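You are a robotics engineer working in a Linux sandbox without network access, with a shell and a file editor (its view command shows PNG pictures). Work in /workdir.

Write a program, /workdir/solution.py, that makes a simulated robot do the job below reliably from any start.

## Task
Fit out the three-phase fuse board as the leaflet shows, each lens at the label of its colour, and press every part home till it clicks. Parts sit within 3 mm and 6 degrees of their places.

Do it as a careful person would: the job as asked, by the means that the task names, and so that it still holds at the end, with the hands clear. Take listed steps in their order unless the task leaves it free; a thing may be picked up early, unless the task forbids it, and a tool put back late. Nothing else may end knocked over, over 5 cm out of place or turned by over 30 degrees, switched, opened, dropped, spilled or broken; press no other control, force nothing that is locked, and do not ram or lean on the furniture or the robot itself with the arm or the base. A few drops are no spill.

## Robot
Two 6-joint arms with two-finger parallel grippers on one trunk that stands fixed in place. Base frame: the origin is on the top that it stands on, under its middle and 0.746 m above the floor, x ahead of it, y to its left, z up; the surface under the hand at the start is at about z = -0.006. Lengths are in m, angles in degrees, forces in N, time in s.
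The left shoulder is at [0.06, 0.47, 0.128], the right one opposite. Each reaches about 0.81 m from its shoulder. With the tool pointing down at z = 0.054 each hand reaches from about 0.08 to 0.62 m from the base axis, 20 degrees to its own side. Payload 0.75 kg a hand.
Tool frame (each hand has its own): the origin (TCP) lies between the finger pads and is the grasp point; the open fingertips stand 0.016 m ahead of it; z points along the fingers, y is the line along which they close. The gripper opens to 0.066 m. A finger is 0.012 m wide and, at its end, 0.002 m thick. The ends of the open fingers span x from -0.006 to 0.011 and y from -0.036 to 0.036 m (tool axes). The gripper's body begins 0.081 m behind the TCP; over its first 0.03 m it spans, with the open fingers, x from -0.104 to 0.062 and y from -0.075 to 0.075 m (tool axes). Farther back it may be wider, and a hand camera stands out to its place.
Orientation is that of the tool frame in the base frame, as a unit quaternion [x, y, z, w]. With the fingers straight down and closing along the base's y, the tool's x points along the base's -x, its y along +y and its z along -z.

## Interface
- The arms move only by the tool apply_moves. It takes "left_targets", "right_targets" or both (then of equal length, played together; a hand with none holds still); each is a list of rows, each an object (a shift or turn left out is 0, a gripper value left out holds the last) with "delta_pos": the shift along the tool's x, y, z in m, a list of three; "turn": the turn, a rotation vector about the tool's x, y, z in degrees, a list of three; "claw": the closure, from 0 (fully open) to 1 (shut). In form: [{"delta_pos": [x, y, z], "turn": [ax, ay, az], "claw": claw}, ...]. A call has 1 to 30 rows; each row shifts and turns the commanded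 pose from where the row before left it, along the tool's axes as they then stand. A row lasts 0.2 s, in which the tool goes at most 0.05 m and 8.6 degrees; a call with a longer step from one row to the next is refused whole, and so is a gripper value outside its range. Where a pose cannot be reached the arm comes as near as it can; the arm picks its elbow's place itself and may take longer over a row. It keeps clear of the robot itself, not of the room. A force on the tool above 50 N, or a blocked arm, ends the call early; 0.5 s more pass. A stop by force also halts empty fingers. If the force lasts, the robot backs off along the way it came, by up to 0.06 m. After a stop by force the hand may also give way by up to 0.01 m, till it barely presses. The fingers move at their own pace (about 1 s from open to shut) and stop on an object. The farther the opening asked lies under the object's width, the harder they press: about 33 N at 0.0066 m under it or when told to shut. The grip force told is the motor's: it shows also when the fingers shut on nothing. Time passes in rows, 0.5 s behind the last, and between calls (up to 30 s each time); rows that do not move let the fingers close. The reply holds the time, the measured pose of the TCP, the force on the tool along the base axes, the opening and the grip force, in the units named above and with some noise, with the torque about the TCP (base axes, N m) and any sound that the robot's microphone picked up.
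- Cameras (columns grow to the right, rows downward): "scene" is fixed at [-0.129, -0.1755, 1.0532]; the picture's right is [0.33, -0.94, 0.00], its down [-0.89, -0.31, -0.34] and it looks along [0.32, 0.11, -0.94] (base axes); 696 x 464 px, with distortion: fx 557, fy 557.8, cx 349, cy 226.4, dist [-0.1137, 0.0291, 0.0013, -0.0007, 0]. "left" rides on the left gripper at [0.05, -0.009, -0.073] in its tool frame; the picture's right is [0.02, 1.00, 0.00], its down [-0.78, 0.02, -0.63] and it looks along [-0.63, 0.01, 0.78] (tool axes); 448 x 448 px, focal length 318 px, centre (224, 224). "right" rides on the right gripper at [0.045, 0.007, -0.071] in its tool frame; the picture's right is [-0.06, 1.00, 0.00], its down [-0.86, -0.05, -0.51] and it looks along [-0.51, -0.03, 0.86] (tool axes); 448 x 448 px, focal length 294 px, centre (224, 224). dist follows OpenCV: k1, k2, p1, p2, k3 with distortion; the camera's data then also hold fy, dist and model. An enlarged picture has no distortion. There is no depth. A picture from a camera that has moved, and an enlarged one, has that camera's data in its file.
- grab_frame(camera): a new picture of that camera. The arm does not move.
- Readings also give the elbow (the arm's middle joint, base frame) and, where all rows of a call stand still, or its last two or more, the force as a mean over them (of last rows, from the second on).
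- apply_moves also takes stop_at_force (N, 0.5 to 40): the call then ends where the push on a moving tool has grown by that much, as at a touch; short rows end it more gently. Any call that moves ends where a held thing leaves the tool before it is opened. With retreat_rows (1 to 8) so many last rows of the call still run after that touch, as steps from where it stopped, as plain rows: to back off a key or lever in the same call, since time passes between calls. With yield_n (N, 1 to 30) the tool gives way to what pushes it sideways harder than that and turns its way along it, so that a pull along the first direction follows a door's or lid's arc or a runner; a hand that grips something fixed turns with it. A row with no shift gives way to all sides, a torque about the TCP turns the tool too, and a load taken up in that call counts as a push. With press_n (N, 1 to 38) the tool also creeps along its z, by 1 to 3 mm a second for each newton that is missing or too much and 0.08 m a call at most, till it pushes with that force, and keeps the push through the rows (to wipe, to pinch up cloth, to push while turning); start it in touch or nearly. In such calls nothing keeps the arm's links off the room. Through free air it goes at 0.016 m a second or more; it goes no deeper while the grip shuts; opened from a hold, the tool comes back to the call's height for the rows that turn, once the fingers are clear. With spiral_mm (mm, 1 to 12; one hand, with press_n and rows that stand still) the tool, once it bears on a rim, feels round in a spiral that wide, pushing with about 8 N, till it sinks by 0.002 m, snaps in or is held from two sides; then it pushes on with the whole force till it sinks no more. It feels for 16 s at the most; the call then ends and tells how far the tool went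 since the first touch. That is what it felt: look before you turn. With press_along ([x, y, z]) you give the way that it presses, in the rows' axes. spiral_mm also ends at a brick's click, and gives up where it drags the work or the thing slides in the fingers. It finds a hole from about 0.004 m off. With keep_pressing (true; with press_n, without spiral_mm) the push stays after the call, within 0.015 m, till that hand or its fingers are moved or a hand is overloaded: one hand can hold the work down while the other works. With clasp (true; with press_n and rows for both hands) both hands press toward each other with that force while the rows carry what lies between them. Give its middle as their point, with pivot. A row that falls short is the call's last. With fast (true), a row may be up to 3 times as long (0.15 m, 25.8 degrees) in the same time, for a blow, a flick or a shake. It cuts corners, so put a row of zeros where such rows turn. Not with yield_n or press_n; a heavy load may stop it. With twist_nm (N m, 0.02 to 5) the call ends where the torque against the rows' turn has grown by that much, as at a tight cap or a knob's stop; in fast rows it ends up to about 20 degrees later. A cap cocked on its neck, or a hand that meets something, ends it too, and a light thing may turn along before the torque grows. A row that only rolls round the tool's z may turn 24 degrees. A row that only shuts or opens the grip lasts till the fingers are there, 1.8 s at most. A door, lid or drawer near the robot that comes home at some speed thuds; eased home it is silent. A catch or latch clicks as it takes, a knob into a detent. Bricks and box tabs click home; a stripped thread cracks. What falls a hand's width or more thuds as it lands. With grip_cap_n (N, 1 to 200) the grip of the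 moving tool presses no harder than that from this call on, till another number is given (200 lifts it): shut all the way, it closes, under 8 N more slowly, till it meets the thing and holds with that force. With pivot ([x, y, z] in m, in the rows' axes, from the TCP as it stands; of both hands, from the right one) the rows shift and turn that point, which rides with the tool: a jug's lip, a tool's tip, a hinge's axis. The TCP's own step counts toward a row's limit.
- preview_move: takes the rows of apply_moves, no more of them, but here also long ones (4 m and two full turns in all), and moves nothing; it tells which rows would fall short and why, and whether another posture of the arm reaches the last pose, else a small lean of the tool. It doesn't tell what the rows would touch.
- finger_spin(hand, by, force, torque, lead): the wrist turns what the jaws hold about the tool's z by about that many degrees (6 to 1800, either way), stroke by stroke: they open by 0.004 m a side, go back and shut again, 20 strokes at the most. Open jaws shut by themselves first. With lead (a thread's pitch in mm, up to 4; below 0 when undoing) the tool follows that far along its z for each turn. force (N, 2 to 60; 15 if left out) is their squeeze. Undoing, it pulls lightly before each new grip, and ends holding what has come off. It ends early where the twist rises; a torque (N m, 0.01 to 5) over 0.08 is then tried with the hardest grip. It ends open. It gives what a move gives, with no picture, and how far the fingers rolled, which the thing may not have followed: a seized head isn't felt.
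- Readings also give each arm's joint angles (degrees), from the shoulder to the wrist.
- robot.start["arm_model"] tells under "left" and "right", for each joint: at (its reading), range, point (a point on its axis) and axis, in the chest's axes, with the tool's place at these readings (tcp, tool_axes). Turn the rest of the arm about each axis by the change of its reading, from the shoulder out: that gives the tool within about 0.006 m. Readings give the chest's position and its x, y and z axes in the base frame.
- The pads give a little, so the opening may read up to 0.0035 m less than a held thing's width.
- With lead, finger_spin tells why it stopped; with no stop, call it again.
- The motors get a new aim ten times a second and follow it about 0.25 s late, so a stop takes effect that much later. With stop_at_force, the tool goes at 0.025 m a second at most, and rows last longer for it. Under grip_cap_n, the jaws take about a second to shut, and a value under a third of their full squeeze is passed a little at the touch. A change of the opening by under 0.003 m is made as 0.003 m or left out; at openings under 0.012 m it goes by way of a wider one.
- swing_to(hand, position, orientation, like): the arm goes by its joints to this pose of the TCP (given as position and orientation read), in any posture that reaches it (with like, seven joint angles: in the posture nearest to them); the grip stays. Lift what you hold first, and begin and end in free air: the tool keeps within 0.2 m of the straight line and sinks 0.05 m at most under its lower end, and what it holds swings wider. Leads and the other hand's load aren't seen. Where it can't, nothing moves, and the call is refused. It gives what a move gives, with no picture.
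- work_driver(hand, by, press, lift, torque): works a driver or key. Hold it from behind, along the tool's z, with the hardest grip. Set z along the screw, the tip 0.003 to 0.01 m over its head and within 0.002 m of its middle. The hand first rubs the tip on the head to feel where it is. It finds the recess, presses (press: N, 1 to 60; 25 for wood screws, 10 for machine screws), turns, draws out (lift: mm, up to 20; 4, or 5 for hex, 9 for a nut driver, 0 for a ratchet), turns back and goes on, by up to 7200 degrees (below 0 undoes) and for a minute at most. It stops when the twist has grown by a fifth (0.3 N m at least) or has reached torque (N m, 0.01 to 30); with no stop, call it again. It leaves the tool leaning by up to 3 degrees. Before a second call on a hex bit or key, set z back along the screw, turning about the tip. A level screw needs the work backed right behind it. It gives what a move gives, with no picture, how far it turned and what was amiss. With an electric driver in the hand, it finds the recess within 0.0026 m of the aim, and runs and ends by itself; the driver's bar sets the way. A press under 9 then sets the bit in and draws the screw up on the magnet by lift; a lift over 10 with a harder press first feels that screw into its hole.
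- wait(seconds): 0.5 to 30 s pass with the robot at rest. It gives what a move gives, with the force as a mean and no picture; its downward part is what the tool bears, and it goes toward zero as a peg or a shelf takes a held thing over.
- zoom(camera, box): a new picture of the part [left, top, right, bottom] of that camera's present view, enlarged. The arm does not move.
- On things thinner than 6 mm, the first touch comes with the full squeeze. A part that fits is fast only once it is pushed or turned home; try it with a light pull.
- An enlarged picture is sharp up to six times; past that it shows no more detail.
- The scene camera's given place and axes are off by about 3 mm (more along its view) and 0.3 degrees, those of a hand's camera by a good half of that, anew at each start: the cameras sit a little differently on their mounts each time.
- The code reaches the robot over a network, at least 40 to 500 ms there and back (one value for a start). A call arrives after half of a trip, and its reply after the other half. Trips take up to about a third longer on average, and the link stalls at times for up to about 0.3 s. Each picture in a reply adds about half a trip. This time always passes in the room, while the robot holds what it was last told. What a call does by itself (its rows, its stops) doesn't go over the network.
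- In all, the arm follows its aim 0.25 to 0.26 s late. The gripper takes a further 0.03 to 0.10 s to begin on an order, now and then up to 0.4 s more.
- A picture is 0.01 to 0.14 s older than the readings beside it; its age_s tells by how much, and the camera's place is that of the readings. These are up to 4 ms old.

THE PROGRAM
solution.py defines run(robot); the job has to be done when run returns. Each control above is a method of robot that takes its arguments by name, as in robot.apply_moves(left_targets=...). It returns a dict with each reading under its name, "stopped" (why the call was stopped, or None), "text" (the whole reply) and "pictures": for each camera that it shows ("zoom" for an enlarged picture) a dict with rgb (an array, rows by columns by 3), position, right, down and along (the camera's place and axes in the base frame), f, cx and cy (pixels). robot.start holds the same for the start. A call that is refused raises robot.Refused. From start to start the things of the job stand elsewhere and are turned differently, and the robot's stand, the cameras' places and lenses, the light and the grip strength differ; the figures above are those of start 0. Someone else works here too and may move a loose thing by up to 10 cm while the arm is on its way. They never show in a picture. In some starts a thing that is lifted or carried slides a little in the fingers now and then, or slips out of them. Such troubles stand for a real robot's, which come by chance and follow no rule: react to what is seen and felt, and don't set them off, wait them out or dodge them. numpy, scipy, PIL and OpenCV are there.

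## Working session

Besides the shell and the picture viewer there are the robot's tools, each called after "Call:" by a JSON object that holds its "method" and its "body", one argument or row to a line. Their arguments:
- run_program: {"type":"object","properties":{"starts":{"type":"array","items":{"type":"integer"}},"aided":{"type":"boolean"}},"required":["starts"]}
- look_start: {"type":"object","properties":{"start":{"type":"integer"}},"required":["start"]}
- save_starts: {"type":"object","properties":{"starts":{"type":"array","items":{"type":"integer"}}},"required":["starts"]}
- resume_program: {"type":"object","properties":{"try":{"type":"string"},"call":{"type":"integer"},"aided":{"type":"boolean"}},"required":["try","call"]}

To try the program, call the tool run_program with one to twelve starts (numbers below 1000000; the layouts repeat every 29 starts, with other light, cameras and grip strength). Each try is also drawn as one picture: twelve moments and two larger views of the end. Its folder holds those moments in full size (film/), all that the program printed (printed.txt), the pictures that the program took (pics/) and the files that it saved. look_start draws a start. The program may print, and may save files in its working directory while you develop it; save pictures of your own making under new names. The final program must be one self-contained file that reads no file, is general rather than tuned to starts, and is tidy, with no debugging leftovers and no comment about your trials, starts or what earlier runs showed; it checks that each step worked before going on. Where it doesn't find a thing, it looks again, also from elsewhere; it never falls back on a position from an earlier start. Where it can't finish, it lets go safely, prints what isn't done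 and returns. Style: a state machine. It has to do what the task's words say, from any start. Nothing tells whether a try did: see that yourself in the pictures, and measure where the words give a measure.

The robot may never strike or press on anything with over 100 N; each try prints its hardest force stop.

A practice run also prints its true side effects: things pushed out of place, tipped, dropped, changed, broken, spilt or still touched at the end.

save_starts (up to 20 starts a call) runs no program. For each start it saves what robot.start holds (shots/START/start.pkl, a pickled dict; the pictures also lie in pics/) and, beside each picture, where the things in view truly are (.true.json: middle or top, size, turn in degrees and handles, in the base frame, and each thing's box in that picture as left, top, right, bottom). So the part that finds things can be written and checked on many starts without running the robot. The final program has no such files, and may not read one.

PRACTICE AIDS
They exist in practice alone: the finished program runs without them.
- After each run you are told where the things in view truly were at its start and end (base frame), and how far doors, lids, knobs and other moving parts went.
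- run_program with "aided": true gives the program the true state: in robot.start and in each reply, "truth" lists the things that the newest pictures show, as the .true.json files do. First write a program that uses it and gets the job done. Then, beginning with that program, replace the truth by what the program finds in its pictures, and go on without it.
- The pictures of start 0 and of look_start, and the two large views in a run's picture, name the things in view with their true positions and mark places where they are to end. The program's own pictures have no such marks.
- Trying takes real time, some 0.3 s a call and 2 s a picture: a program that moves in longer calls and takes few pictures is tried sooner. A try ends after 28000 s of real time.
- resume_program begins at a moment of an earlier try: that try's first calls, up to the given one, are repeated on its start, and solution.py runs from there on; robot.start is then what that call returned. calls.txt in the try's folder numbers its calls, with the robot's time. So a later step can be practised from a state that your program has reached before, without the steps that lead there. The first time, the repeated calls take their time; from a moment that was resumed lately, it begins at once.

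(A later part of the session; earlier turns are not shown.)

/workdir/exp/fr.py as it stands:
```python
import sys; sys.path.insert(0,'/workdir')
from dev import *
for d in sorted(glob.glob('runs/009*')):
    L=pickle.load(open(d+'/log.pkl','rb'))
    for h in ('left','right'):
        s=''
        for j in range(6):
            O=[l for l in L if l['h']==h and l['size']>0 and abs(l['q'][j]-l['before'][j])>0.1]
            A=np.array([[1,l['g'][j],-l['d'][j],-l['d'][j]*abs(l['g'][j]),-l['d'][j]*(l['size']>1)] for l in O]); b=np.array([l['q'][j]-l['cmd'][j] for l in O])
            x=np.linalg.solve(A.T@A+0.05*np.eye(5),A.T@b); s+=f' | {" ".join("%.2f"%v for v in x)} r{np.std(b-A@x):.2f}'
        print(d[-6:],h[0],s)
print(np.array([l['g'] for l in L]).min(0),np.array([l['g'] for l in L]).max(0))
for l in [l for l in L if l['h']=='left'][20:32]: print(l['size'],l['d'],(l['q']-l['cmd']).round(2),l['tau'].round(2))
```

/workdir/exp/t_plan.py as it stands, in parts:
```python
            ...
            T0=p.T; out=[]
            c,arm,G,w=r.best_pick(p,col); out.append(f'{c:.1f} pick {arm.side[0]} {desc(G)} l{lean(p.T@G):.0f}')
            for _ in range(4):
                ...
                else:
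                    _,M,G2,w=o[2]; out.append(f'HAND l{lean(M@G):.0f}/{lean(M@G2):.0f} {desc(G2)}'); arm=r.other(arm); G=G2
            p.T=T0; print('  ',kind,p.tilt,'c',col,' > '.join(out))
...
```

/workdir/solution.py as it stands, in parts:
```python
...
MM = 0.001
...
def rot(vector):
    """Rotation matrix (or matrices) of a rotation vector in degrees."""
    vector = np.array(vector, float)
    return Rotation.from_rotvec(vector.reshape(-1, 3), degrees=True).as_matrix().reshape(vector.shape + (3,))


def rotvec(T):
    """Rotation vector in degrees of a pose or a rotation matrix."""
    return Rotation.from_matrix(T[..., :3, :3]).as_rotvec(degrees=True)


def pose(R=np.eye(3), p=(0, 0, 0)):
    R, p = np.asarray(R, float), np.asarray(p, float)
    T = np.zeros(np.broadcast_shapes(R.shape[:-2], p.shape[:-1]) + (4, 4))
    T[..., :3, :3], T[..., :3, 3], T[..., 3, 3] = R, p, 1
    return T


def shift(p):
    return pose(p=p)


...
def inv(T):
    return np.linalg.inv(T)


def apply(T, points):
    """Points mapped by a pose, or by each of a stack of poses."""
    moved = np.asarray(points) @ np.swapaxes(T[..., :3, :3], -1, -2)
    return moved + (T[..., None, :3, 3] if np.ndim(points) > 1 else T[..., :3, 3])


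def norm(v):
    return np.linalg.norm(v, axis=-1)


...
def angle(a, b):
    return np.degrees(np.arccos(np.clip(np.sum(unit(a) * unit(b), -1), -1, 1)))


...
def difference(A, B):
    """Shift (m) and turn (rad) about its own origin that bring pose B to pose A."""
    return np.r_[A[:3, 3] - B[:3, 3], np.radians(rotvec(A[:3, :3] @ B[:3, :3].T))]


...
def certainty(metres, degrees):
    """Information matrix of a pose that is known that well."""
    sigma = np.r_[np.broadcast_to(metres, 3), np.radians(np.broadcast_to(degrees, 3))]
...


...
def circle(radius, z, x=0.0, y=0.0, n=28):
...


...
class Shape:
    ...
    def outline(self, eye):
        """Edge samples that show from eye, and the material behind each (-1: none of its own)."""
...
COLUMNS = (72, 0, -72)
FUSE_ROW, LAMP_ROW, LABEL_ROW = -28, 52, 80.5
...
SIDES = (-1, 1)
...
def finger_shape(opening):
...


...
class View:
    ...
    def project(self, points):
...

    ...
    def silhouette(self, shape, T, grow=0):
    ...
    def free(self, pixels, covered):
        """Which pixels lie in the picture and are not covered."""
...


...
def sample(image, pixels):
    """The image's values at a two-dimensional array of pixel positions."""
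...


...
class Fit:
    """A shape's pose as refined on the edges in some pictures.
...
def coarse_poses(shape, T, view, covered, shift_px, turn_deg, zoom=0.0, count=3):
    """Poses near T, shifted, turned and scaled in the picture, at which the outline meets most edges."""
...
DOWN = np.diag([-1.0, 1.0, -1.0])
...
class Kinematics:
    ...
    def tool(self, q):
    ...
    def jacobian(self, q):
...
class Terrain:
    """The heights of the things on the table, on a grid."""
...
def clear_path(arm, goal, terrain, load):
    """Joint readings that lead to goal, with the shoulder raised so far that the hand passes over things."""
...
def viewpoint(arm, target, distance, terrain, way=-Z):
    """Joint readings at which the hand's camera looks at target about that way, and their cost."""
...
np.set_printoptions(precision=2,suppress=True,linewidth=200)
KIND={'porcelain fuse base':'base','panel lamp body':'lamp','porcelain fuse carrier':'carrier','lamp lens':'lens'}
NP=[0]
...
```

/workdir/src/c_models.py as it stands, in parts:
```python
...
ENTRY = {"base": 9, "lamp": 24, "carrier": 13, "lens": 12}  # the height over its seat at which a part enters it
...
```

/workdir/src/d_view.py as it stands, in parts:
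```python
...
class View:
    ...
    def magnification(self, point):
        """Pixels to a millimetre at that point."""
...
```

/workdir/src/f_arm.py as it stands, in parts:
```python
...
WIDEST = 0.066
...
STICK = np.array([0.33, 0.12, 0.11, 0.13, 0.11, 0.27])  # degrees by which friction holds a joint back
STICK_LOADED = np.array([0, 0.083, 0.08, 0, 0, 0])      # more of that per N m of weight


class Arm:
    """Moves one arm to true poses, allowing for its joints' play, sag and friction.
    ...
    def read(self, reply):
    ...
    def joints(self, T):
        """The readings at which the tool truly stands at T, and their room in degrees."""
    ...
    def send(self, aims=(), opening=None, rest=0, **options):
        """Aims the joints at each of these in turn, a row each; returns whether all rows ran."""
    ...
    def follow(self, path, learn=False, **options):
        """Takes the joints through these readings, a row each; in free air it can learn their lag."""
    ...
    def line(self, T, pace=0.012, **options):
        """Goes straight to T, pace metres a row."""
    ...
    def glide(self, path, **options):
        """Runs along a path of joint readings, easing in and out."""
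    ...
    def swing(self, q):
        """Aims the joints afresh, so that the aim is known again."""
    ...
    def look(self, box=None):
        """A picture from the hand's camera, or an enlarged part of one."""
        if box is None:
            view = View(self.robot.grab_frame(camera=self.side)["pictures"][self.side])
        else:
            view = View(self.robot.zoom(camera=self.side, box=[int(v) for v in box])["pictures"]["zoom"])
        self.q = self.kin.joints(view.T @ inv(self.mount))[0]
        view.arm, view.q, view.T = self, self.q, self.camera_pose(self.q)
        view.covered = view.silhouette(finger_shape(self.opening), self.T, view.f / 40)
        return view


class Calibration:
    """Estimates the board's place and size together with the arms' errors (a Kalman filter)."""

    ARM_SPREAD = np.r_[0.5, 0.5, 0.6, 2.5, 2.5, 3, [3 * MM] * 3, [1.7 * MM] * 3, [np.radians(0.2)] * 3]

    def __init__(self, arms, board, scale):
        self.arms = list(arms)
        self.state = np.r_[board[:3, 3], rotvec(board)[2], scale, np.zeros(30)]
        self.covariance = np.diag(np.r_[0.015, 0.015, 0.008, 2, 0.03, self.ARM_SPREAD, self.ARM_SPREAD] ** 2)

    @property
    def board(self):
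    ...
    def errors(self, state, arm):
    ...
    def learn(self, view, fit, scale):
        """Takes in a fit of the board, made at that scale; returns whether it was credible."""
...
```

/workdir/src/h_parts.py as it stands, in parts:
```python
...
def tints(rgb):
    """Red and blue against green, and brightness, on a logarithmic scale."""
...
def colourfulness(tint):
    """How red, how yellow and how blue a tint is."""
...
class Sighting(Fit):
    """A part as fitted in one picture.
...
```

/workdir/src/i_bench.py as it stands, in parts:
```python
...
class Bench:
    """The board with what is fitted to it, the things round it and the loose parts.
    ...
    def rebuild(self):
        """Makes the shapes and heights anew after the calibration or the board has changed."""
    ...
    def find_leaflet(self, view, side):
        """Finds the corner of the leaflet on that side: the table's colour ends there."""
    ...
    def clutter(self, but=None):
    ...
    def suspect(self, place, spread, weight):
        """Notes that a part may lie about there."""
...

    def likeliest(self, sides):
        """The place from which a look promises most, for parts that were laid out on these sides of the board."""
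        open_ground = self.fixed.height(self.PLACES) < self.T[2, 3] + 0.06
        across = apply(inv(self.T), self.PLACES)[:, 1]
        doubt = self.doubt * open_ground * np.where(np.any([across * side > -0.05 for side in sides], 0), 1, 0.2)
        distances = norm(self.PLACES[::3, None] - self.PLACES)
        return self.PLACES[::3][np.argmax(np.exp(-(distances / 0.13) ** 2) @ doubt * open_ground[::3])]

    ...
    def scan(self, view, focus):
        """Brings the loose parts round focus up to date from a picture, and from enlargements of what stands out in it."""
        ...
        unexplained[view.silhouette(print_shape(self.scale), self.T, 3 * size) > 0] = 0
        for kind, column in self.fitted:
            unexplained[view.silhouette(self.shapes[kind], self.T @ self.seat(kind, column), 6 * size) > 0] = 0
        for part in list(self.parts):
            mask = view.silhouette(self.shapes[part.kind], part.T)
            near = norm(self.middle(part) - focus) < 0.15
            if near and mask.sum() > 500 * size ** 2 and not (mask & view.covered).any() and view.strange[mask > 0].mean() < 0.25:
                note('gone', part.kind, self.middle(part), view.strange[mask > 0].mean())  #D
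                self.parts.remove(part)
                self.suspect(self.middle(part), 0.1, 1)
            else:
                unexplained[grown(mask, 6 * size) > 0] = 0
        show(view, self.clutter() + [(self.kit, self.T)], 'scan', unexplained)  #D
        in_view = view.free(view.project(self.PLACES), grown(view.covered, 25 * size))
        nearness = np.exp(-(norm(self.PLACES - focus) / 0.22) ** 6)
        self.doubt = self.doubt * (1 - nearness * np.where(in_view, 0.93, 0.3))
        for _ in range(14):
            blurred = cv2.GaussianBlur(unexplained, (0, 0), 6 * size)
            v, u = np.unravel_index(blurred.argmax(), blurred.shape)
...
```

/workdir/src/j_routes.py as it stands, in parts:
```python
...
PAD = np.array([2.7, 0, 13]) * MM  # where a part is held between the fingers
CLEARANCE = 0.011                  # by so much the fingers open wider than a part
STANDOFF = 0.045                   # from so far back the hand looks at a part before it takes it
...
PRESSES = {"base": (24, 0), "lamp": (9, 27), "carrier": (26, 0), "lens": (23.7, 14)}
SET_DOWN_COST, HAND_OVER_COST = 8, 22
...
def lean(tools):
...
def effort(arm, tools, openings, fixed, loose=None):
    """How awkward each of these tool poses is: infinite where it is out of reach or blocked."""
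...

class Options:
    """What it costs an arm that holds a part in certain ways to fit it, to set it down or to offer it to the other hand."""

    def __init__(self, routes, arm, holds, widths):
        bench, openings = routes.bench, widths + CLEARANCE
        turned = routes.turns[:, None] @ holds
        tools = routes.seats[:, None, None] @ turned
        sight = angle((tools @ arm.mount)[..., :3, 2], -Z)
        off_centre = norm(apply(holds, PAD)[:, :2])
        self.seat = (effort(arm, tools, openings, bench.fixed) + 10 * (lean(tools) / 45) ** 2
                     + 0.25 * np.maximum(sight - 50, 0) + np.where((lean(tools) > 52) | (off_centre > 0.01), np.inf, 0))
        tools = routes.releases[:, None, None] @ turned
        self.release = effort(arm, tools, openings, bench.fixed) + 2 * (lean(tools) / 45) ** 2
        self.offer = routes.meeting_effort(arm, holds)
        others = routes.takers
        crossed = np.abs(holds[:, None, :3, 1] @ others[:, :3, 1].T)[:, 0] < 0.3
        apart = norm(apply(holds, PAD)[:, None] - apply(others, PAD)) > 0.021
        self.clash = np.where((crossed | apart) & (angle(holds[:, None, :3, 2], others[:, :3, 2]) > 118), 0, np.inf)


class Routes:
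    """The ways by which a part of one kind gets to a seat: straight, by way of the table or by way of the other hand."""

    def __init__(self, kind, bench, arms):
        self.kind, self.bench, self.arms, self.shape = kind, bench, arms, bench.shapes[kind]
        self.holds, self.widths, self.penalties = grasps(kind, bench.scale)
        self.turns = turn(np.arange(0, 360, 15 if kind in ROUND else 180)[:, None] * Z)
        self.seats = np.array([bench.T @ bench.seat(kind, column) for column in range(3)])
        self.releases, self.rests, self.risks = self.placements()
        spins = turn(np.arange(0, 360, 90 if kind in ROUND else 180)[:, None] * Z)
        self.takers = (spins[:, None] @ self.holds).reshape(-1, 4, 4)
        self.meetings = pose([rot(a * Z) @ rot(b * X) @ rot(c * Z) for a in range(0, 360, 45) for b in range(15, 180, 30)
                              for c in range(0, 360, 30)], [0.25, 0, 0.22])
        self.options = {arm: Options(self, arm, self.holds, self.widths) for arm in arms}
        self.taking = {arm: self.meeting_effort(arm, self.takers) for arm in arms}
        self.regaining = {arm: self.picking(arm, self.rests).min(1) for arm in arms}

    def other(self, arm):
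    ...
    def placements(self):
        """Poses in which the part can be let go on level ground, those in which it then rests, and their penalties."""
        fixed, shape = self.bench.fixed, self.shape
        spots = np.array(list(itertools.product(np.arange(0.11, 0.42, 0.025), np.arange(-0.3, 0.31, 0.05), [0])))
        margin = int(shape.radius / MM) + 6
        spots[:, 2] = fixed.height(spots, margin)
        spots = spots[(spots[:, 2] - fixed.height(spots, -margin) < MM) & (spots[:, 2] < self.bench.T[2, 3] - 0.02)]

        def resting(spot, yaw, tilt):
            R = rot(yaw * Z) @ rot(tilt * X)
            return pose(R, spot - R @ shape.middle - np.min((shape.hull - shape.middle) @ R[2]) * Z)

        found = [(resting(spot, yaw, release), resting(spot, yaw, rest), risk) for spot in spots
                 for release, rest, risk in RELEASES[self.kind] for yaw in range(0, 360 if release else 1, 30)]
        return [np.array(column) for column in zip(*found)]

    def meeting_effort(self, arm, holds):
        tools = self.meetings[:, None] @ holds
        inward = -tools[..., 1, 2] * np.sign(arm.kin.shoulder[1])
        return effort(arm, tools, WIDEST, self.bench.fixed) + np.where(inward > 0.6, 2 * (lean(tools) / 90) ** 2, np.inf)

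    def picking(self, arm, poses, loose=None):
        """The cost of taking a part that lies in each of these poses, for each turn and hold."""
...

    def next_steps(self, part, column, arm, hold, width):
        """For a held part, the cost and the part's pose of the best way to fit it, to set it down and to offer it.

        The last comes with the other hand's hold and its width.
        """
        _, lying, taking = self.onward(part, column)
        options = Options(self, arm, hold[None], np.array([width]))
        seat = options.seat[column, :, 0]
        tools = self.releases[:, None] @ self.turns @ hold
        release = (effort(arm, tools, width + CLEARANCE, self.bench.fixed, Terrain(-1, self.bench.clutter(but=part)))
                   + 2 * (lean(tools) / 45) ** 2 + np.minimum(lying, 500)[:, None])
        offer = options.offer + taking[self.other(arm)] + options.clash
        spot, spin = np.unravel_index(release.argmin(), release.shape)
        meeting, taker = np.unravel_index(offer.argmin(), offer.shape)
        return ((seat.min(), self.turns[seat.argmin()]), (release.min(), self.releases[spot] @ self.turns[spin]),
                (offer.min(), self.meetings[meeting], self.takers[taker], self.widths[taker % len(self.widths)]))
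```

```bash
cd /workdir && python3 - <<'EOF'
p='src/j_routes.py'; s=open(p).read()
a=s.index('class Options:'); b=s.index('class Routes:')
s=s[:a]+s[b:]
s=s.replace('''        self.options = {arm: Options(self, arm, self.holds, self.widths) for arm in arms}
        self.taking = {arm: self.meeting_effort(arm, self.takers) for arm in arms}
        self.regaining = {arm: self.picking(arm, self.rests).min(1) for arm in arms}
''','''        self.putting = {arm: self.handling(arm, self.releases, self.holds, self.widths).min(1) for arm in arms}
        self.regaining = {arm: self.handling(arm, self.rests, self.holds, self.widths).min(1) for arm in arms}
        self.taking = {arm: self.meeting(arm, self.takers) for arm in arms}
        self.clashes = self.clash(self.holds)
''')
s=s.replace('''        spots = spots[(spots[:, 2] - fixed.height(spots, -margin) < MM) & (spots[:, 2] < self.bench.T[2, 3] - 0.02)]
''','''        level = spots[(spots[:, 2] - fixed.height(spots, -margin) < MM) & (spots[:, 2] < self.bench.T[2, 3] - 0.02)]
        spots = []
        for spot in level:
            if all(norm(spot - other) > 0.045 for other in spots):
                spots.append(spot)
''').replace("np.arange(0.11, 0.42, 0.025), np.arange(-0.3, 0.31, 0.05)","np.arange(0.12, 0.42, 0.02), np.arange(-0.3, 0.31, 0.025)")
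a=s.index('    def meeting_effort(')
s=s[:a]+'''    def handling(self, arm, poses, holds, widths, loose=None):
        """The cost of taking or leaving the part in each of these poses, for each turn and hold."""
        tools = poses[:, None, None] @ self.turns[:, None] @ holds
        return effort(arm, tools, widths + CLEARANCE, self.bench.fixed, loose) + 2 * (lean(tools) / 45) ** 2

    def seating(self, arm, column, holds, widths):
        """The cost of fitting the part, for each turn and hold: the hand should stand upright and see the board."""
        tools = self.seats[column] @ self.turns[:, None] @ holds
        sight = angle((tools @ arm.mount)[..., :3, 2], -Z)
        unfit = (lean(tools) > 52) | (norm(apply(holds, PAD)[:, :2]) > 0.01)
        return (effort(arm, tools, widths + CLEARANCE, self.bench.fixed) + 10 * (lean(tools) / 45) ** 2
                + 0.25 * np.maximum(sight - 50, 0) + np.where(unfit, np.inf, 0))

    def meeting(self, arm, holds):
        """The cost of holding the part in each pose in which the hands may meet."""
        tools = self.meetings[:, None] @ holds
        inward = -tools[..., 1, 2] * np.sign(arm.kin.shoulder[1])
        return effort(arm, tools, WIDEST, self.bench.fixed) + np.where(inward > 0.6, 2 * (lean(tools) / 90) ** 2, np.inf)

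    def clash(self, holds):
        """Infinite for each pair of a giver's and a taker's hold that are in each other's way."""
        crossed = np.abs(holds[:, :3, 1] @ self.takers[:, :3, 1].T) < 0.3
        apart = norm(apply(holds, PAD)[:, None] - apply(self.takers, PAD)) > 0.021
        return np.where((crossed | apart) & (angle(holds[:, None, :3, 2], self.takers[:, :3, 2]) > 118), 0, np.inf)

    def onward(self, part, column):
        """What is left to do, as a cost: for each arm and hold, for each placement, and for each arm as a taker."""
        taken = np.zeros(len(self.rests), bool)
        for shape, T in self.bench.clutter(but=part):
            distances = norm(apply(self.rests, self.shape.middle) - apply(T, shape.middle))
            taken |= distances < shape.radius + self.shape.radius + 0.03
        holding = {arm: self.seating(arm, column, self.holds, self.widths).min(0) for arm in self.arms}
        for _ in range(4):
            lying = np.min([(self.regaining[arm] + self.penalties + holding[arm]).min(1) for arm in self.arms], 0)
            lying = np.where(taken, np.inf, lying + self.risks + SET_DOWN_COST)
            taking = {arm: self.taking[arm] + np.resize(self.penalties + holding[arm], len(self.takers)) + HAND_OVER_COST
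                      for arm in self.arms}
            for arm in self.arms:
                by_table = (self.putting[arm] + lying[:, None]).min(0)
                by_hand = self.taking[arm][:, :len(self.holds)] + (taking[self.other(arm)][:, None] + self.clashes).min(2)
                holding[arm] = np.min([holding[arm], by_table, by_hand.min(0)], 0)
        return holding, lying, taking

    def best_pick(self, part, column):
        """The cost, the arm, the part's turn, the hold and the width with which a loose part is best taken for a seat."""
        holding = self.onward(part, column)[0]
        loose = Terrain(-1, self.bench.clutter(but=part))
        costs = np.array([self.handling(arm, part.T[None], self.holds, self.widths, loose)[0] + self.penalties + holding[arm]
                          for arm in self.arms])
        arm, spin, hold = np.unravel_index(costs.argmin(), costs.shape)
        return costs.min(), self.arms[arm], self.turns[spin], self.holds[hold], self.widths[hold]

    def next_steps(self, part, column, arm, hold, width):
        """For a held part, the best way to fit it, to set it down and to hand it over, each with its cost first."""
        _, lying, taking = self.onward(part, column)
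        holds, widths = hold[None], np.array([width])
        seat = self.seating(arm, column, holds, widths)
        release = self.handling(arm, self.releases, holds, widths, Terrain(-1, self.bench.clutter(but=part)))[..., 0]
        release += np.minimum(lying, 500)[:, None]
        offer = self.meeting(arm, holds) + taking[self.other(arm)] + self.clash(holds)
        spot, spin = np.unravel_index(release.argmin(), release.shape)
        meeting, taker = np.unravel_index(offer.argmin(), offer.shape)
        return ((seat.min(), self.turns[seat.argmin()]),
                (release.min(), self.releases[spot] @ self.turns[spin], self.rests[spot]),
                (offer.min(), self.meetings[meeting], self.takers[taker], self.widths[taker % len(self.widths)]))

    def best_press(self, column):
        """The arm, the tool's pose in the part's frame and the opening with which to press on a part in its seat."""
        height, opening = np.array(PRESSES[self.kind]) * self.bench.scale * MM
        holds = np.array([pose(rot(yaw * Z) @ rot(pitch * Y) @ DOWN, (height + 4.75 * MM * np.sin(np.radians(abs(pitch)))) * Z)
                          for yaw in range(0, 360, 15) for pitch in range(-50, 51, 10)]) @ shift(-PAD - 4 * MM * Z)
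        costs = np.array([self.seating(arm, column, holds, opening - CLEARANCE)[0] for arm in self.arms])
        arm, hold = np.unravel_index(costs.argmin(), costs.shape)
        return self.arms[arm], holds[hold], opening
'''
open(p,'w').write(s)

p='src/f_arm.py'; s=open(p).read()
s=s.replace('''STICK_LOADED = np.array([0, 0.083, 0.08, 0, 0, 0])      # more of that per N m of weight
''','''STICK_LOADED = np.array([0, 0.083, 0.08, 0, 0, 0])      # more of that per N m of weight
STIFFNESS = np.array([43, 265, 227, 10, 37, 10])        # N m per radian
''')
s=s.replace('''        view.covered = view.silhouette(finger_shape(self.opening), self.T, view.f / 40)
        return view
''','''        view.covered = view.silhouette(finger_shape(self.opening), self.T, view.f / 50)
        return view

    def find_fingertips(self):
        """Learns from a picture of the open fingers where the camera truly sits on the hand."""
        view = self.look()
        view.T, view.covered = self.mount, np.ones_like(view.covered)
        for side in SIDES:
            tip = view.project(np.array([2.7 * MM, side * self.opening / 2, 17 * MM]))
            cv2.circle(view.covered, tuple(tip.astype(int).tolist()), 45, 0, -1)
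        fit = Fit(finger_shape(self.opening), np.eye(4), [view], certainty(0.004, 0.2), (14, 7, 3))
        note('tips', self.side, fit.support, fit.T[:3, 3] / MM)  #D
        if fit.support > 0.7:
            self.errors[9:12] = -fit.T[:3, 3]
        return fit.support > 0.7
''')
s=s.replace("[1.7 * MM] * 3, [np","[0.5 * MM] * 3, [np").replace("scale, np.zeros(30)]","scale, arms[0].errors, arms[1].errors]")
open(p,'w').write(s)
EOF
grep -n "45" exp/fr.py exp/fing.py | head; cat > src/k_job.py <<'EOF'


# ---------------------------------------------------------------- the job

ORDER = ("base", "lamp", "carrier", "lens")
LAID_OUT = {"base": 1, "carrier": 1, "lamp": -1, "lens": -1}  # the side of the board on which each kind is racked
NAMES = {"base": "fuse base", "lamp": "lamp body", "carrier": "fuse carrier", "lens": "lens"}
NO_LOAD = np.zeros((0, 3))


class Mishap(Exception):
    """A step has not gone as it should."""


class Job:
    """The state machine: each state is a method that does one step, checks it and returns the next state.

    part is the part being worked on, column the column that it goes to, arm the arm that has it
    and hold the tool's pose in the part's frame.
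    """

    def __init__(self, robot):
        self.robot = robot
        self.arms = [Arm(robot, "left"), Arm(robot, "right")]
        self.bench = self.routes = self.part = self.arm = None
        self.holding = False
        self.label_votes = np.zeros((3, 3))
        self.mishaps = self.looks = self.picks = 0

    def run(self):
        state = self.locate
        while state:
            note('STATE', state.__name__)  #D
            try:
                state = state()
            except (Mishap, self.robot.Refused) as trouble:
                print(f"{state.__name__}: {trouble}")
                self.mishaps += 1
                state = self.recover if self.mishaps < 45 else None
        self.report()

    # ------------------------------------------------------------ moving

    def travel(self, arm, goal, opening=None, alone=True):
        """Takes an arm over everything to these joint readings, after parking the other one."""
        for other in self.arms:
            if alone and other is not arm and np.abs(other.q - other.home).max() > 5:
                self.travel(other, other.home, alone=False)
        carrying = self.holding and arm is self.arm
        load = apply(inv(self.hold), self.routes.shape.hull) if carrying else NO_LOAD
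        terrain = Terrain(self.bench.table[2, 3], self.bench.things + self.bench.clutter(self.part if self.holding else None))
        if not arm.glide(clear_path(arm, goal, terrain, load), opening=opening, rest=2):
            raise Mishap(f"the {arm.side} arm was stopped on its way")
        if not arm.aim_known:
            arm.swing(goal)

    def reach(self, arm, T, **options):
        """Travels to a pose of the tool."""
        q, room = arm.joints(T)
        if room < -3:
            raise Mishap(f"a pose is out of the {arm.side} arm's reach")
        self.travel(arm, q, **options)

    def move(self, arm, T, **options):
        """Goes straight to a pose of the tool."""
        if not arm.line(T, **options):
            raise Mishap(f"the {arm.side} arm was stopped")

    def let_go(self, arm, width):
        """Opens the fingers and draws the hand back."""
        arm.send(opening=width + CLEARANCE, rest=2)
        self.holding = False
        self.move(arm, arm.T @ shift(-STANDOFF * Z), rest=1)

    # ------------------------------------------------------------ measuring

    def fit_board(self, view, starts, shift_px, turn_deg, prior):
        """The best fit of the board near any of these poses."""
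        board = self.bench.board
        poses = [T for start in starts for T in coarse_poses(board, start, view, view.covered, shift_px, turn_deg, 0.05)]
        return max((Fit(board, T, [view], prior, (12, 6, 3)) for T in poses), key=lambda fit: fit.support)

    def read_labels(self, view, board):
        """Adds what a picture tells of the labels' colours."""
        for column, y in enumerate(COLUMNS):
            patch = np.array(list(itertools.product(LABEL_ROW + np.arange(-4, 5), y + np.arange(-18, 19), [0])))
            pixels = view.project(apply(board, patch * self.bench.scale * MM))
            if view.free(pixels, view.covered).all():
                self.label_votes[column] += np.percentile(colourfulness(tints(sample(view.rgb, pixels[None])[0])), 70, axis=0)

    def label_colours(self):
        return max(itertools.permutations(range(3)), key=lambda colours: self.label_votes[range(3), colours].sum())

    def refit(self, view, T, reach, turn_deg, prior):
        """The best sighting of the part within reach mm of the pose T."""
        shape = self.routes.shape
        size = view.magnification(apply(T, shape.middle))
        turn_deg = 0 if self.part.kind in ROUND and T[2, 2] ** 2 > 0.95 else turn_deg
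        poses = [T] + coarse_poses(shape, T, view, view.covered, reach * size, turn_deg, 0.07)
        return max((Sighting(self.part.kind, shape, each, view, prior) for each in poses), key=lambda each: each.evidence)

    def check_grip(self):
        if self.arm.opening < 0.008:
            raise Mishap(f"the {NAMES[self.part.kind]} is not in the fingers")

    def measure_hold(self):
        """Finds how the part sits in the fingers; returns the picture, with the part as covered."""
        self.check_grip()
        arm, shape, kind = self.arm, self.routes.shape, self.part.kind
        view = arm.look()
        expected = arm.T @ inv(self.hold)
        axes = np.kron(np.eye(2), arm.T[:3, :3])
        prior = axes @ certainty([0.003, 0.002, 0.003], [1, 3, 1]) @ axes.T
        best = Sighting(kind, shape, expected, view, prior)
        if best.score < 0.75:
            slid = [arm.T @ pose(rot(pitch * Y), PAD + [x, 0, z]) @ shift(-PAD) @ inv(self.hold)
                    for pitch in (-24, -12, 0, 12, 24) for x, z in MM * np.array([(0, 0), (-5, 0), (5, 0), (0, 5), (0, -4)])]
            best = max([best] + [Sighting(kind, shape, T, view, prior) for T in slid], key=lambda each: each.score)
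        note('hold', best.score, (inv(arm.T) @ best.T - inv(self.hold))[:3, 3] / MM, rotvec(inv(arm.T) @ best.T @ self.hold), arm.opening / MM, self.width / MM); self.dbg = [(shape, best.T)]  #D
        if best.score < 0.55:
            show(view, self.dbg, 'badhold')  #D
            raise Mishap(f"the {NAMES[kind]} cannot be made out in the fingers")
        self.hold, self.part.T = inv(best.T) @ arm.T, best.T
        view.covered |= view.silhouette(shape, best.T, 5)
        return view

    def measure_board(self, view, near):
        """Finds the board as this arm sees it from here; near: it was just measured from close by."""
        if near:
            fit = Fit(self.bench.board, self.board, [view], certainty(0.001, 0.3), (6, 3))
        else:
            fit = self.fit_board(view, [self.bench.T], 25, 3, certainty(0.004, 0.8))
        note('board', fit.support, fit.seen, (fit.T - self.bench.T)[:3, 3] / MM, rotvec(inv(self.bench.T) @ fit.T)); show(view, [(self.bench.board, fit.T)] + self.dbg, 'board')  #D
        if fit.support < 0.5 or fit.seen < 150:
            raise Mishap("the board cannot be made out")
        self.board = fit.T

    def seat(self, height=0.0):
        """The part's pose at that height over its seat."""
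        return self.board @ self.bench.seat(self.part.kind, self.column) @ shift(height * Z) @ self.spin

    def height(self):
        """How high the held part stands over its seat."""
        return (inv(self.seat()) @ self.arm.T @ inv(self.hold))[2, 3]

    # ------------------------------------------------------------ states: finding things

    def locate(self):
        """Finds the board from above."""
        for arm in self.arms:
            arm.swing(arm.home)
            if not arm.find_fingertips():
                arm.swing(arm.home + [-30 * np.sign(arm.kin.shoulder[1]), 0, 0, 0, 0, 40])
                arm.find_fingertips()
        middle, scale = shift([0.34, 0, 0.049]), 0.96
        self.bench = Bench(self.arms, Calibration(self.arms, shift(-0.04 * X) @ middle, scale))
        for y, arm in itertools.product((0, -0.12, 0.12), self.arms):
            self.travel(arm, viewpoint(arm, middle[:3, 3] + y * Y, 0.36, self.bench.fixed)[0])
            view = arm.look()
            starts = [shift((y + aside) * Y) @ middle for aside in np.arange(-0.2, 0.21, 0.1)]
            fit = self.fit_board(view, starts, 50, 15, certainty(0.02, 4))
            note('find', fit.support); show(view, [(self.bench.board, fit.T)], 'find')  #D
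            if fit.support > 0.82:
                calibration = Calibration(self.arms, pose(fit.T[:3, :3], [*fit.T[:2, 3], middle[2, 3]]), scale)
                if calibration.learn(view, fit, scale):
                    self.bench = Bench(self.arms, calibration)
                    return self.calibrate
        print("The board was not found.")
        return self.finish

    def calibrate(self):
        """Looks at the board from several sides with each arm, to learn the arms' errors and the labels' colours."""
        bench = self.bench
        for arm in self.arms:
            side, good = np.sign(arm.kin.shoulder[1]), 0
            for distance, x, y in ((0.32, 0.4, 0), (0.2, 0.1, -0.7), (0.2, -0.2, 0), (0.34, 0, -0.2), (0.26, 0.3, -0.3), (0.3, 0, 0)):
                target = bench.T[:3, 3] + 0.02 * side * Y
                self.travel(arm, viewpoint(arm, target, distance, bench.fixed, np.array([x, y * side, -1]))[0])
                view = arm.look()
                fit = self.fit_board(view, [bench.T], *((40, 5) if good else (64, 12)), certainty(0.02, 4))
                if fit.support > 0.83 and bench.calibration.learn(view, fit, bench.scale):
                    self.read_labels(view, fit.T)
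                    bench.rebuild()
                    good += 1
                else: show(view, [(bench.board, fit.T)], 'badcal')  #D
                note('cal', arm.side, fit.support, good, bench.calibration.surprise, bench.T[:3, 3] / MM, bench.scale * 100, arm.errors[:6])  #D
                if good == 3:
                    break
        note('labels', self.label_colours(), self.label_votes.ravel())  #D
        return self.survey

    def survey(self):
        """Looks at the racks on either side of the board and at the leaflet's ends behind them."""
        for arm in self.arms[::-1]:
            side = int(np.sign(arm.kin.shoulder[1]))
            focus = apply(self.bench.T, np.array([0.13, 0.24 * side, -0.04]))
            self.travel(arm, viewpoint(arm, focus, 0.33, self.bench.fixed)[0])
            view = arm.look()
            self.bench.find_leaflet(view, side)
            self.bench.scan(view, focus)
        while len(self.bench.parts) < 12 and self.looks < 10:
            self.search([kind for kind in ORDER if sum(part.kind == kind for part in self.bench.parts) < 3])
        self.looks = 0
        compare(self)  #D
        return self.choose

    def search(self, kinds=None):
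        """Looks where a missing part most likely lies."""
        self.looks += 1
        focus = self.bench.likeliest([LAID_OUT[kind] for kind in kinds or [self.routes.kind]])
        way = rot(137 * self.looks * Z) @ [min(0.03 * self.looks, 0.3), 0, -1]
        views = [viewpoint(arm, focus, 0.33, self.bench.fixed, way) for arm in self.arms]
        index = np.argmin([cost + 25 * norm(focus - arm.kin.shoulder) for arm, (_, cost) in zip(self.arms, views)])
        note('search', focus, index, views[index][1])  #D
        self.travel(self.arms[index], views[index][0], WIDEST)
        self.bench.scan(self.arms[index].look(), focus)
        return self.choose

    def choose(self):
        """Picks the next part, its column and how to take it."""
        bench = self.bench
        vacant = [(kind, column) for kind in ORDER for column in range(3) if (kind, column) not in bench.fitted]
        if not vacant or self.looks > 30 or self.picks > 70 or self.mishaps > 35:
            return self.finish
        kind = vacant[0][0]
        columns = [column for each, column in vacant if each == kind]
        if self.routes is None or self.routes.kind != kind:
            self.routes = Routes(kind, bench, self.arms)
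        parts = [part for part in bench.parts if part.kind == kind]
        picks = {(part, column): self.routes.best_pick(part, column) for part in parts for column in columns
                 if kind != "lens" or part.colour == self.label_colours()[column]}
        picks = {pair: pick for pair, pick in picks.items() if np.isfinite(pick[0])}
        if not picks:
            for part in parts:
                bench.forget(part)
            return self.search
        pairings = [list(zip(order, columns)) for order in itertools.permutations(parts + [None] * 2, len(columns))]
        pairing = min(pairings, key=lambda pairs: sum(picks[pair][0] if pair in picks else 1000 for pair in pairs))
        self.part, self.column = min((pair for pair in pairing if pair in picks),
                                     key=lambda pair: max(picks[pair][0], 25) + LAID_OUT[kind] * COLUMNS[pair[1]] / 50)
        _, self.arm, spin, self.hold, self.width = picks[self.part, self.column]
        self.part.T = self.part.T @ spin
        note('choose', kind, self.column, _, self.arm.side, bench.middle(self.part), 'tilt', angle(self.part.T[:3, 2], Z), desc(self.hold), 'lean', lean(self.part.T @ self.hold))  #D
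        return self.approach

    # ------------------------------------------------------------ states: taking and carrying

    def approach(self):
        """Brings the open hand before the part and makes sure that it still lies there."""
        arm, part = self.arm, self.part
        self.picks += 1
        self.reach(arm, part.T @ self.hold @ shift(-STANDOFF * Z), opening=WIDEST)
        view = arm.look()
        sighting = self.refit(view, part.T, 16, 12, certainty(0.01, 3 if part.kind in ROUND else 8))
        change = difference(sighting.T, part.T)
        note('refit', sighting.score, sighting.evidence, sighting.share, change[:3] / MM, np.degrees(change[3:])); show(view, [(self.routes.shape, sighting.T)], 'refit')  #D
        if sighting.score < 0.66 or sighting.share < 0.5 or sighting.colour != part.colour:
            self.bench.forget(part)
            return self.search
        part.T = sighting.T
        return self.grasp if self.routes.still_good(part, arm, self.hold, self.width) else self.choose

    def close_on(self, arm, T, width):
        """Moves the open fingers round the part and shuts them; returns whether they hold it as planned."""
        self.move(arm, T @ shift(-0.032 * Z), opening=width + CLEARANCE, learn=True)
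        self.move(arm, T @ shift(-0.02 * Z), learn=True)
        note('pre', (inv(T) @ arm.T)[:3, 3] / MM)  #D
        self.move(arm, T, pace=0.007)
        note('at', (inv(T) @ arm.T)[:3, 3] / MM, rotvec(inv(T) @ arm.T), arm.force)  #D
        if norm(difference(T, arm.T)[:3]) > 0.006:
            return False
        arm.send(opening=0, rest=2)
        note('closed', arm.opening / MM, width / MM)  #D
        return -0.004 < arm.opening - width < 0.002

    def grasp(self):
        """Takes the part and lifts it."""
        arm = self.arm
        if not self.close_on(arm, self.part.T @ self.hold, self.width):
            self.let_go(arm, max(self.width, arm.opening))
            self.bench.forget(self.part)
            return self.search
        self.holding, self.looks, self.tries = True, 0, 0
        self.move(arm, shift(STANDOFF * Z) @ arm.T, rest=1)
        return self.route

    def route(self):
        """Decides by how the part is held whether it goes to its seat, to the table or to the other hand."""
        self.measure_hold()
        fit, put, give = self.routes.next_steps(self.part, self.column, self.arm, self.hold, self.width)
        note('route', fit[0], put[0], give[0])  #D
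        self.spin, self.placement, self.meeting = fit[1], put[1:], give[1:]
        return (self.align, self.set_down, self.hand_over)[np.argmin([fit[0] + 1000 * (self.tries >= 3), put[0], give[0]])]

    def set_down(self):
        """Puts the part on the table, to take it anew."""
        arm, (release, rest) = self.arm, self.placement
        note('set down', release[:3, 3], angle(release[:3, 2], Z), lean(release @ self.hold))  #D
        self.reach(arm, shift(0.03 * Z) @ release @ self.hold)
        self.check_grip()
        self.move(arm, shift(0.012 * Z) @ release @ self.hold, learn=True)
        self.move(arm, shift(-0.005 * Z) @ release @ self.hold, pace=0.005)
        note('down', (arm.T - release @ self.hold)[:3, 3] / MM, arm.force)  #D
        self.part.T = rest
        self.let_go(arm, self.width)
        return self.choose

    def hand_over(self):
        """Holds the part out and takes it with the other hand."""
        giver, taker, (meeting, hold, width) = self.arm, self.routes.other(self.arm), self.meeting
        note('meet', desc(self.hold), desc(hold), giver.joints(meeting @ self.hold), taker.joints(meeting @ hold))  #D
        self.reach(giver, meeting @ self.hold)
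        self.measure_hold()
        self.reach(taker, self.part.T @ hold @ shift(-STANDOFF * Z), opening=WIDEST, alone=False)
        view = taker.look()
        view.covered |= view.silhouette(finger_shape(giver.opening), giver.T)
        sighting = self.refit(view, self.part.T, 20, 6, certainty(0.01, 3))
        note('refit', sighting.score, sighting.evidence, sighting.share, (sighting.T - self.part.T)[:3, 3] / MM); show(view, [(self.routes.shape, sighting.T), (finger_shape(giver.opening), giver.T)], 'meet')  #D
        if sighting.score < 0.55 or not self.close_on(taker, sighting.T @ hold, width):
            raise Mishap("the other hand could not take the part")
        width, self.arm, self.hold, self.width = self.width, taker, hold, width
        giver.send(opening=width + CLEARANCE, rest=2)
        self.move(giver, giver.T @ shift(-STANDOFF * Z))
        self.travel(giver, giver.home, alone=False)
        return self.route

    # ------------------------------------------------------------ states: fitting

    def align(self):
        """Brings the part just over its seat, by pictures that show both."""
        arm, hull = self.arm, self.routes.shape.hull
        self.entry = ENTRY[self.part.kind] * self.bench.scale * MM
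        self.tries += 1
        self.board = self.bench.T
        self.reach(arm, self.seat(max(self.entry + 0.02, 0.04)) @ self.hold)
        note('hover', arm.side, arm.q, 'lean', lean(arm.T))  #D
        self.measure_board(self.measure_hold(), near=False)
        foot = hull[hull[:, 2] < hull[:, 2].min() + MM]
        for _ in range(4):
            self.move(arm, self.seat(self.entry + 0.01) @ self.hold, learn=True)
            self.move(arm, self.seat(self.entry + 0.003) @ self.hold, learn=True, rest=1)
            _r = inv(self.seat()) @ arm.T @ inv(self.hold)  #D
            self.measure_board(self.measure_hold(), near=True)
            miss = norm((apply(inv(self.seat()) @ self.part.T, foot) - foot)[:, :2]).max()
            note('miss', miss / MM, 'kin', _r[:3, 3] / MM, 'seen', (inv(self.seat()) @ self.part.T)[:3, 3] / MM, rotvec(inv(self.seat()) @ self.part.T))  #D
            if miss < 0.8 * MM:
                break
        if miss > 3 * MM:
            raise Mishap("the part does not come over its seat")
        return self.insert

    def insert(self):
        """Lowers the part into its seat, feeling for it if need be, and presses it home."""
        arm = self.arm
        self.clicks = sum(each.clicks for each in self.arms)
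        self.move(arm, self.seat(self.entry - 0.011) @ self.hold, pace=0.003)
        note('in', (inv(self.seat()) @ arm.T @ inv(self.hold))[:3, 3] / MM, self.entry / MM, arm.force)  #D
        if self.height() > self.entry - 0.004:
            arm.send(rest=10, press_n=12, spiral_mm=4, press_along=(-Z @ arm.T[:3, :3]).tolist())
            arm.aim, arm.aim_known = arm.q.copy(), False
            note('spiral', (inv(self.seat()) @ arm.T @ inv(self.hold))[:3, 3] / MM, arm.force)  #D
            self.measure_board(self.measure_hold(), near=True)
            if self.height() > self.entry - 0.004:
                raise Mishap(f"the {NAMES[self.part.kind]} does not enter its seat")
        self.move(arm, shift(-(self.height() + 0.003) * Z) @ arm.T, pace=0.004)
        note('in', (inv(self.seat()) @ arm.T @ inv(self.hold))[:3, 3] / MM, arm.force)  #D
        self.push(arm)
        self.measure_board(self.measure_hold(), near=True); note('HOME', self.part.kind, self.clicked(), (inv(arm.T) @ self.part.T - inv(arm.T) @ self.seat())[:3, 3] / MM, rotvec(inv(self.seat()) @ self.part.T))  #D
        self.let_go(arm, self.width)
        self.tries = 0
        return self.verify

    def clicked(self):
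        return sum(arm.clicks for arm in self.arms) > self.clicks

    def push(self, arm):
        """Presses straight down on the seat, harder and harder until it clicks, then eases off."""
        wrench = np.r_[-Z, np.cross(self.seat()[:3, 3] - arm.T[:3, 3], -Z)]
        per_newton = np.degrees(arm.kin.jacobian(arm.q).T @ wrench / STIFFNESS)
        start, force = arm.aim, 0
        while not self.clicked() and arm.force[2] < 40 and force < 65:
            more = np.clip(0.7 * (42 - arm.force[2]), 3, 12)
            force += more
            if not arm.send([start + per_newton * (force - more / 2), start + per_newton * force]):
                return
            note('push', force, arm.force, (inv(self.seat()) @ arm.T @ inv(self.hold))[:3, 3] / MM, rotvec(inv(self.seat()) @ arm.T @ inv(self.hold)))  #D
        arm.send([start + per_newton * force / 2, start])

    def verify(self):
        """Checks in a picture that the part sits in its seat, and that it has clicked."""
        bench, part, shape = self.bench, self.part, self.routes.shape
        view = self.arm.look()
        fingers, view.covered = view.covered, view.covered | view.silhouette(shape, self.seat(), 8)
        self.dbg = [(shape, self.seat())]  #D
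        self.measure_board(view, near=False)
        view.covered = fingers
        sighting = Sighting(part.kind, shape, self.seat(), view, certainty(0.003, 2))
        offset = inv(self.seat()) @ sighting.T
        note('verify', self.clicked(), sighting.score, offset[:3, 3] / MM, rotvec(offset))  #D
        part.T = self.seat()
        if sighting.score > 0.5 and norm(offset[:3, 3]) < 0.003 and self.clicked():
            bench.parts.remove(part)
            bench.fitted.append((part.kind, self.column))
            bench.rebuild()
            return self.choose
        if sighting.score > 0.5 and norm(offset[:2, 3]) < 0.003 and self.tries < 2:
            return self.press
        bench.forget(part)
        return self.search

    def press(self):
        """Presses on the part from above with the fingertips."""
        self.tries += 1
        self.arm, self.hold, opening = self.routes.best_press(self.column)
        arm, self.spin, self.board = self.arm, np.eye(4), self.bench.T
        self.reach(arm, self.seat(0.04) @ self.hold, opening=WIDEST)
        view = arm.look()
        view.covered |= view.silhouette(self.routes.shape, self.seat(), 15)
        self.measure_board(view, near=False)
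        self.move(arm, self.seat(0.025) @ self.hold, opening=opening, learn=True, rest=3)
        self.move(arm, self.seat(0.014) @ self.hold, learn=True)
        self.move(arm, self.seat(-0.003) @ self.hold, pace=0.005)
        self.clicks = sum(each.clicks for each in self.arms)
        self.push(arm)
        self.move(arm, self.seat(0.04) @ self.hold)
        arm.send(opening=WIDEST, rest=2)
        return self.verify

    # ------------------------------------------------------------ states: trouble and the end

    def recover(self):
        """Gets the hands into free air after a mishap and takes stock."""
        if self.routes is None:
            for arm in self.arms:
                arm.line(shift(0.04 * Z) @ arm.T)
            return self.locate if self.mishaps < 4 else None
        if self.holding and self.arm.opening < 0.008:
            self.holding, self.part.T = False, self.arm.T @ inv(self.hold)
            self.bench.forget(self.part)
        for arm in sorted(self.arms, key=lambda each: each is self.arm):
            if np.abs(arm.q - arm.home).max() < 5:
                continue
            if not (self.holding and arm is self.arm):
                arm.send(opening=arm.opening + CLEARANCE, rest=2)
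                arm.line(arm.T @ shift(-0.03 * Z))
            if arm.T[2, 3] < 0.15:
                arm.follow([arm.q - [0, raised, 0, 0, 0, 0] for raised in (1.5, 3, 4.5)])
            arm.swing(arm.q)
        if not self.holding:
            return self.choose
        self.tries += 1
        if self.tries < 5 and self.mishaps <= 35:
            return self.route
        self.placement = self.routes.next_steps(self.part, self.column, self.arm, self.hold, self.width)[1][1:]
        return self.set_down

    def finish(self):
        """Parks both hands clear of the board."""
        for arm in self.arms:
            self.travel(arm, arm.home, WIDEST, alone=False)

    def report(self):
        fitted = self.bench.fitted if self.bench else []
        missing = [f"{NAMES[kind]} {column + 1}" for kind in ORDER for column in range(3) if (kind, column) not in fitted]
        print("Not fitted (counted from the left): " + ", ".join(missing) if missing else "All twelve parts have clicked home.")


def run(robot):
    robot = Spy(robot)  #D
    Job(robot).run()
    robot.close()  #D
EOF
python3 - <<'EOF'
p='/workdir/src/i_bench.py'; s=open(p).read()
s=s.replace('''                self.parts.remove(part)
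                self.suspect(self.middle(part), 0.1, 1)
''','''                self.forget(part)
''')
s=s.replace('''    def likeliest(''','''    def forget(self, part):
        """Strikes a part from the list, so that it is looked for again round its last place."""
        self.parts.remove(part)
        self.suspect(self.middle(part), 0.1, 2)

    def likeliest(''')
open(p,'w').write(s)
p='/workdir/src/j_routes.py'; s=open(p).read()
s=s.replace('''    def next_steps(''','''    def still_good(self, part, arm, hold, width):
        """Whether a hold can be reached on the part as it lies."""
        return np.isfinite(effort(arm, (part.T @ hold)[None], width + CLEARANCE, self.bench.fixed)[0])

    def next_steps(''')
open(p,'w').write(s)
EOF
cat > exp/debug.py <<'EOF'


import pickle, time
np.set_printoptions(precision=2,suppress=True,linewidth=200)
KIND={'porcelain fuse base':'base','panel lamp body':'lamp','porcelain fuse carrier':'carrier','lamp lens':'lens'}
NP=[0]; LOG=open('log.txt','w'); SPY=[None]
def fmt(x):
    if isinstance(x,(float,np.floating)): return f'{x:.2f}'.rstrip('0').rstrip('.') if abs(x)<10 else f'{x:.1f}'
    if isinstance(x,np.ndarray):
        if x.ndim==0: return fmt(float(x))
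        m=np.abs(x).max(); return '['+' '.join(f'{v:.{3 if m<0.7 and len(x)==3 and x[0]>0.05 and abs(x[2])<0.3 and False else 2 if m<1 else 1 if m<50 else 0}f}' for v in x.ravel())+']'
    if isinstance(x,tuple): return '('+' '.join(map(fmt,x))+')'
    return str(x)
def note(*a):
    s=SPY[0]; LOG.write((f'{s.n} t{s.clock:.0f} ' if a[0]=='STATE' else '  ')+' '.join(map(fmt,a))+'\n'); LOG.flush()
_print=print
def print(*a): note('PRINT',*a); _print(*a)
def desc(G):
    c=apply(G,PAD)/MM; ax='xyz'[np.abs(G[:3,1]).argmax()]
    return f"{ax}({c[0]:.0f},{c[2]:.0f})p{angle(G[:3,2],-Z):.0f}"
def show(view,items,tag='',extra=None):
    im=np.ascontiguousarray(np.clip(view.rgb,0,255).astype(np.uint8)[...,::-1])
    if extra is not None: im[...,1]=np.maximum(im[...,1],(extra*255).astype(np.uint8))
    for shape,T in items:
        idx,_=shape.outline(apply(inv(T),view.T[:3,3]))
        W=apply(T,shape.point[idx]); W=W[(W-view.T[:3,3])@view.T[:3,2]>0.01]
        for u,v in view.project(W):
            if abs(u)<5000 and abs(v)<5000: cv2.circle(im,(int(u*8),int(v*8)),5,(255,0,255),-1,cv2.LINE_AA,3)
    cv2.imwrite(f'v{SPY[0].n:04d}_{tag}.jpg',im)
    SPY[0].views.append(dict(n=SPY[0].n,pic=SPY[0].pics,tag=tag,T=view.T,items=[T for _,T in items],tool=view.arm.T,opening=view.arm.opening,cal=SPY[0].job.bench.calibration.state,fitted=list(SPY[0].job.bench.fitted),leaflet=dict(SPY[0].job.bench.leaflet)))
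def compare(job):
    s=SPY[0]
    for p in job.bench.parts:
        m=job.bench.middle(p); t=min([t for t in s.seen if t['name'] in KIND],key=lambda t:norm(m-t['centre']),default=None)
        note('part',p.kind,p.colour,m/MM,angle(p.T[:3,2],Z),p.score,*((KIND[t['name']],t['tilt'],(m-t['centre'])/MM) if t else ()))
_init=Job.__init__
def _init2(self,robot): robot.job=self; self.dbg=[]; _init(self,robot)
Job.__init__=_init2
class Spy:
    def __init__(s,r): s.r=r; s.start=r.start; s.Refused=r.Refused; s.n=0; s.pics=0; s.seen=list(r.start.get('truth') or []); s.log=[]; s.views=[]; s.clock=0; SPY[0]=s; s.t0=time.time()
    def close(s):
        pickle.dump(dict(log=s.log,views=s.views,start=s.start),open('log.pkl','wb')); note('END',s.clock,'cpu',time.process_time(),'real',time.time()-s.t0,'pics',s.pics); _print(' '*3000)
    def __getattr__(s,name):
        def call(**kw):
            s.n+=1; r=getattr(s.r,name)(**kw); s.clock=r.get('clock',s.clock); s.pics+=bool(r.get('pictures'))
            s.seen=list(r.get('truth') or [])+s.seen[:400] if r.get('pictures') else s.seen
            s.log.append((name,kw,{k:v for k,v in r.items() if k!='pictures'}))
            x=[l for l in r['text'].split('\n') if not l.startswith(('left_','right_','chest','clock','left joints','right joints','taken','stops so far')) and 'times; it has' not in l]
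            if x and not r.get('pictures'): note('[',s.n,name,str(x)[:260])
            return r
        return call
EOF
cat > build.sh <<'EOF'
cd /workdir
if [ "$1" = final ]; then cat src/*.py | grep -v '#D$' > solution.py; else cat src/*.py exp/debug.py $1 > solution.py; fi
python3 -m py_compile solution.py && wc -l solution.py
EOF
bash build.sh; sed -i 's/c,arm,G,w=r.best_pick(p,col)/c,arm,S,G,w=r.best_pick(p,col); p.T=p.T@S/; s/_,M,G2,w=o\[2\]/_,M,G2,w=o[2]/; s/i=np.argmin(.*p.T=r.rests\[i\]/p.T=o[1][2]/' exp/t_plan.py; python3 exp/t_plan.py 28
```

```text
1841 solution.py
start 28 [ 0.32 -0.05  0.05]
   base 22 c 0 3.7 pick l y(0,12)p10 l24 > seat 0.5
   base 0 c 1 0.6 pick l y(0,12)p10 l10 > seat 0.5
   base 0 c 2 9.7 pick l y(0,12)p0 l0 > down [ 0.12 -0.2 ] t29 l29 > r y(0,12)p0 l29 > seat 0.0
     t 3.6 0.9 792
   lamp 0 c 0 0.6 pick r y(0,6)p10 l10 > seat 0.5
   lamp 0 c 1 0.0 pick r y(0,5)p0 l0 > seat 0.0
   lamp 5 c 2 0.0 pick r y(0,5)p0 l5 > seat 0.0
     t 5.5 0.5 390
   carrier 111 c 0 13.7 pick l x(0,18)p60 l51 > down [0.12 0.15] t43 l17 > l y(0,16)p0 l43 > seat 0.0
   carrier 111 c 1 23.8 pick l x(0,5)p105 l6 > down [0.16 0.12] t111 l6 > l x(0,18)p60 l51 > down [0.12 0.15] t43 l17 > r y(0,16)p0 l43 > seat 0.0
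   carrier 0 c 2 5.0 pick r x(0,17)p20 l20 > seat 2.0
     t 2.9 0.9 1200
   lens 0 c 0 0.6 pick r y(0,7)p10 l10 > seat 0.5
   lens 154 c 1 27.2 pick r y(0,6)p150 l21 > HAND l75/76 x(0,7)p20 > seat 2.0
   lens 0 c 2 0.0 pick r y(0,6)p0 l0 > seat 0.0
     t 1.0 0.3 35
```

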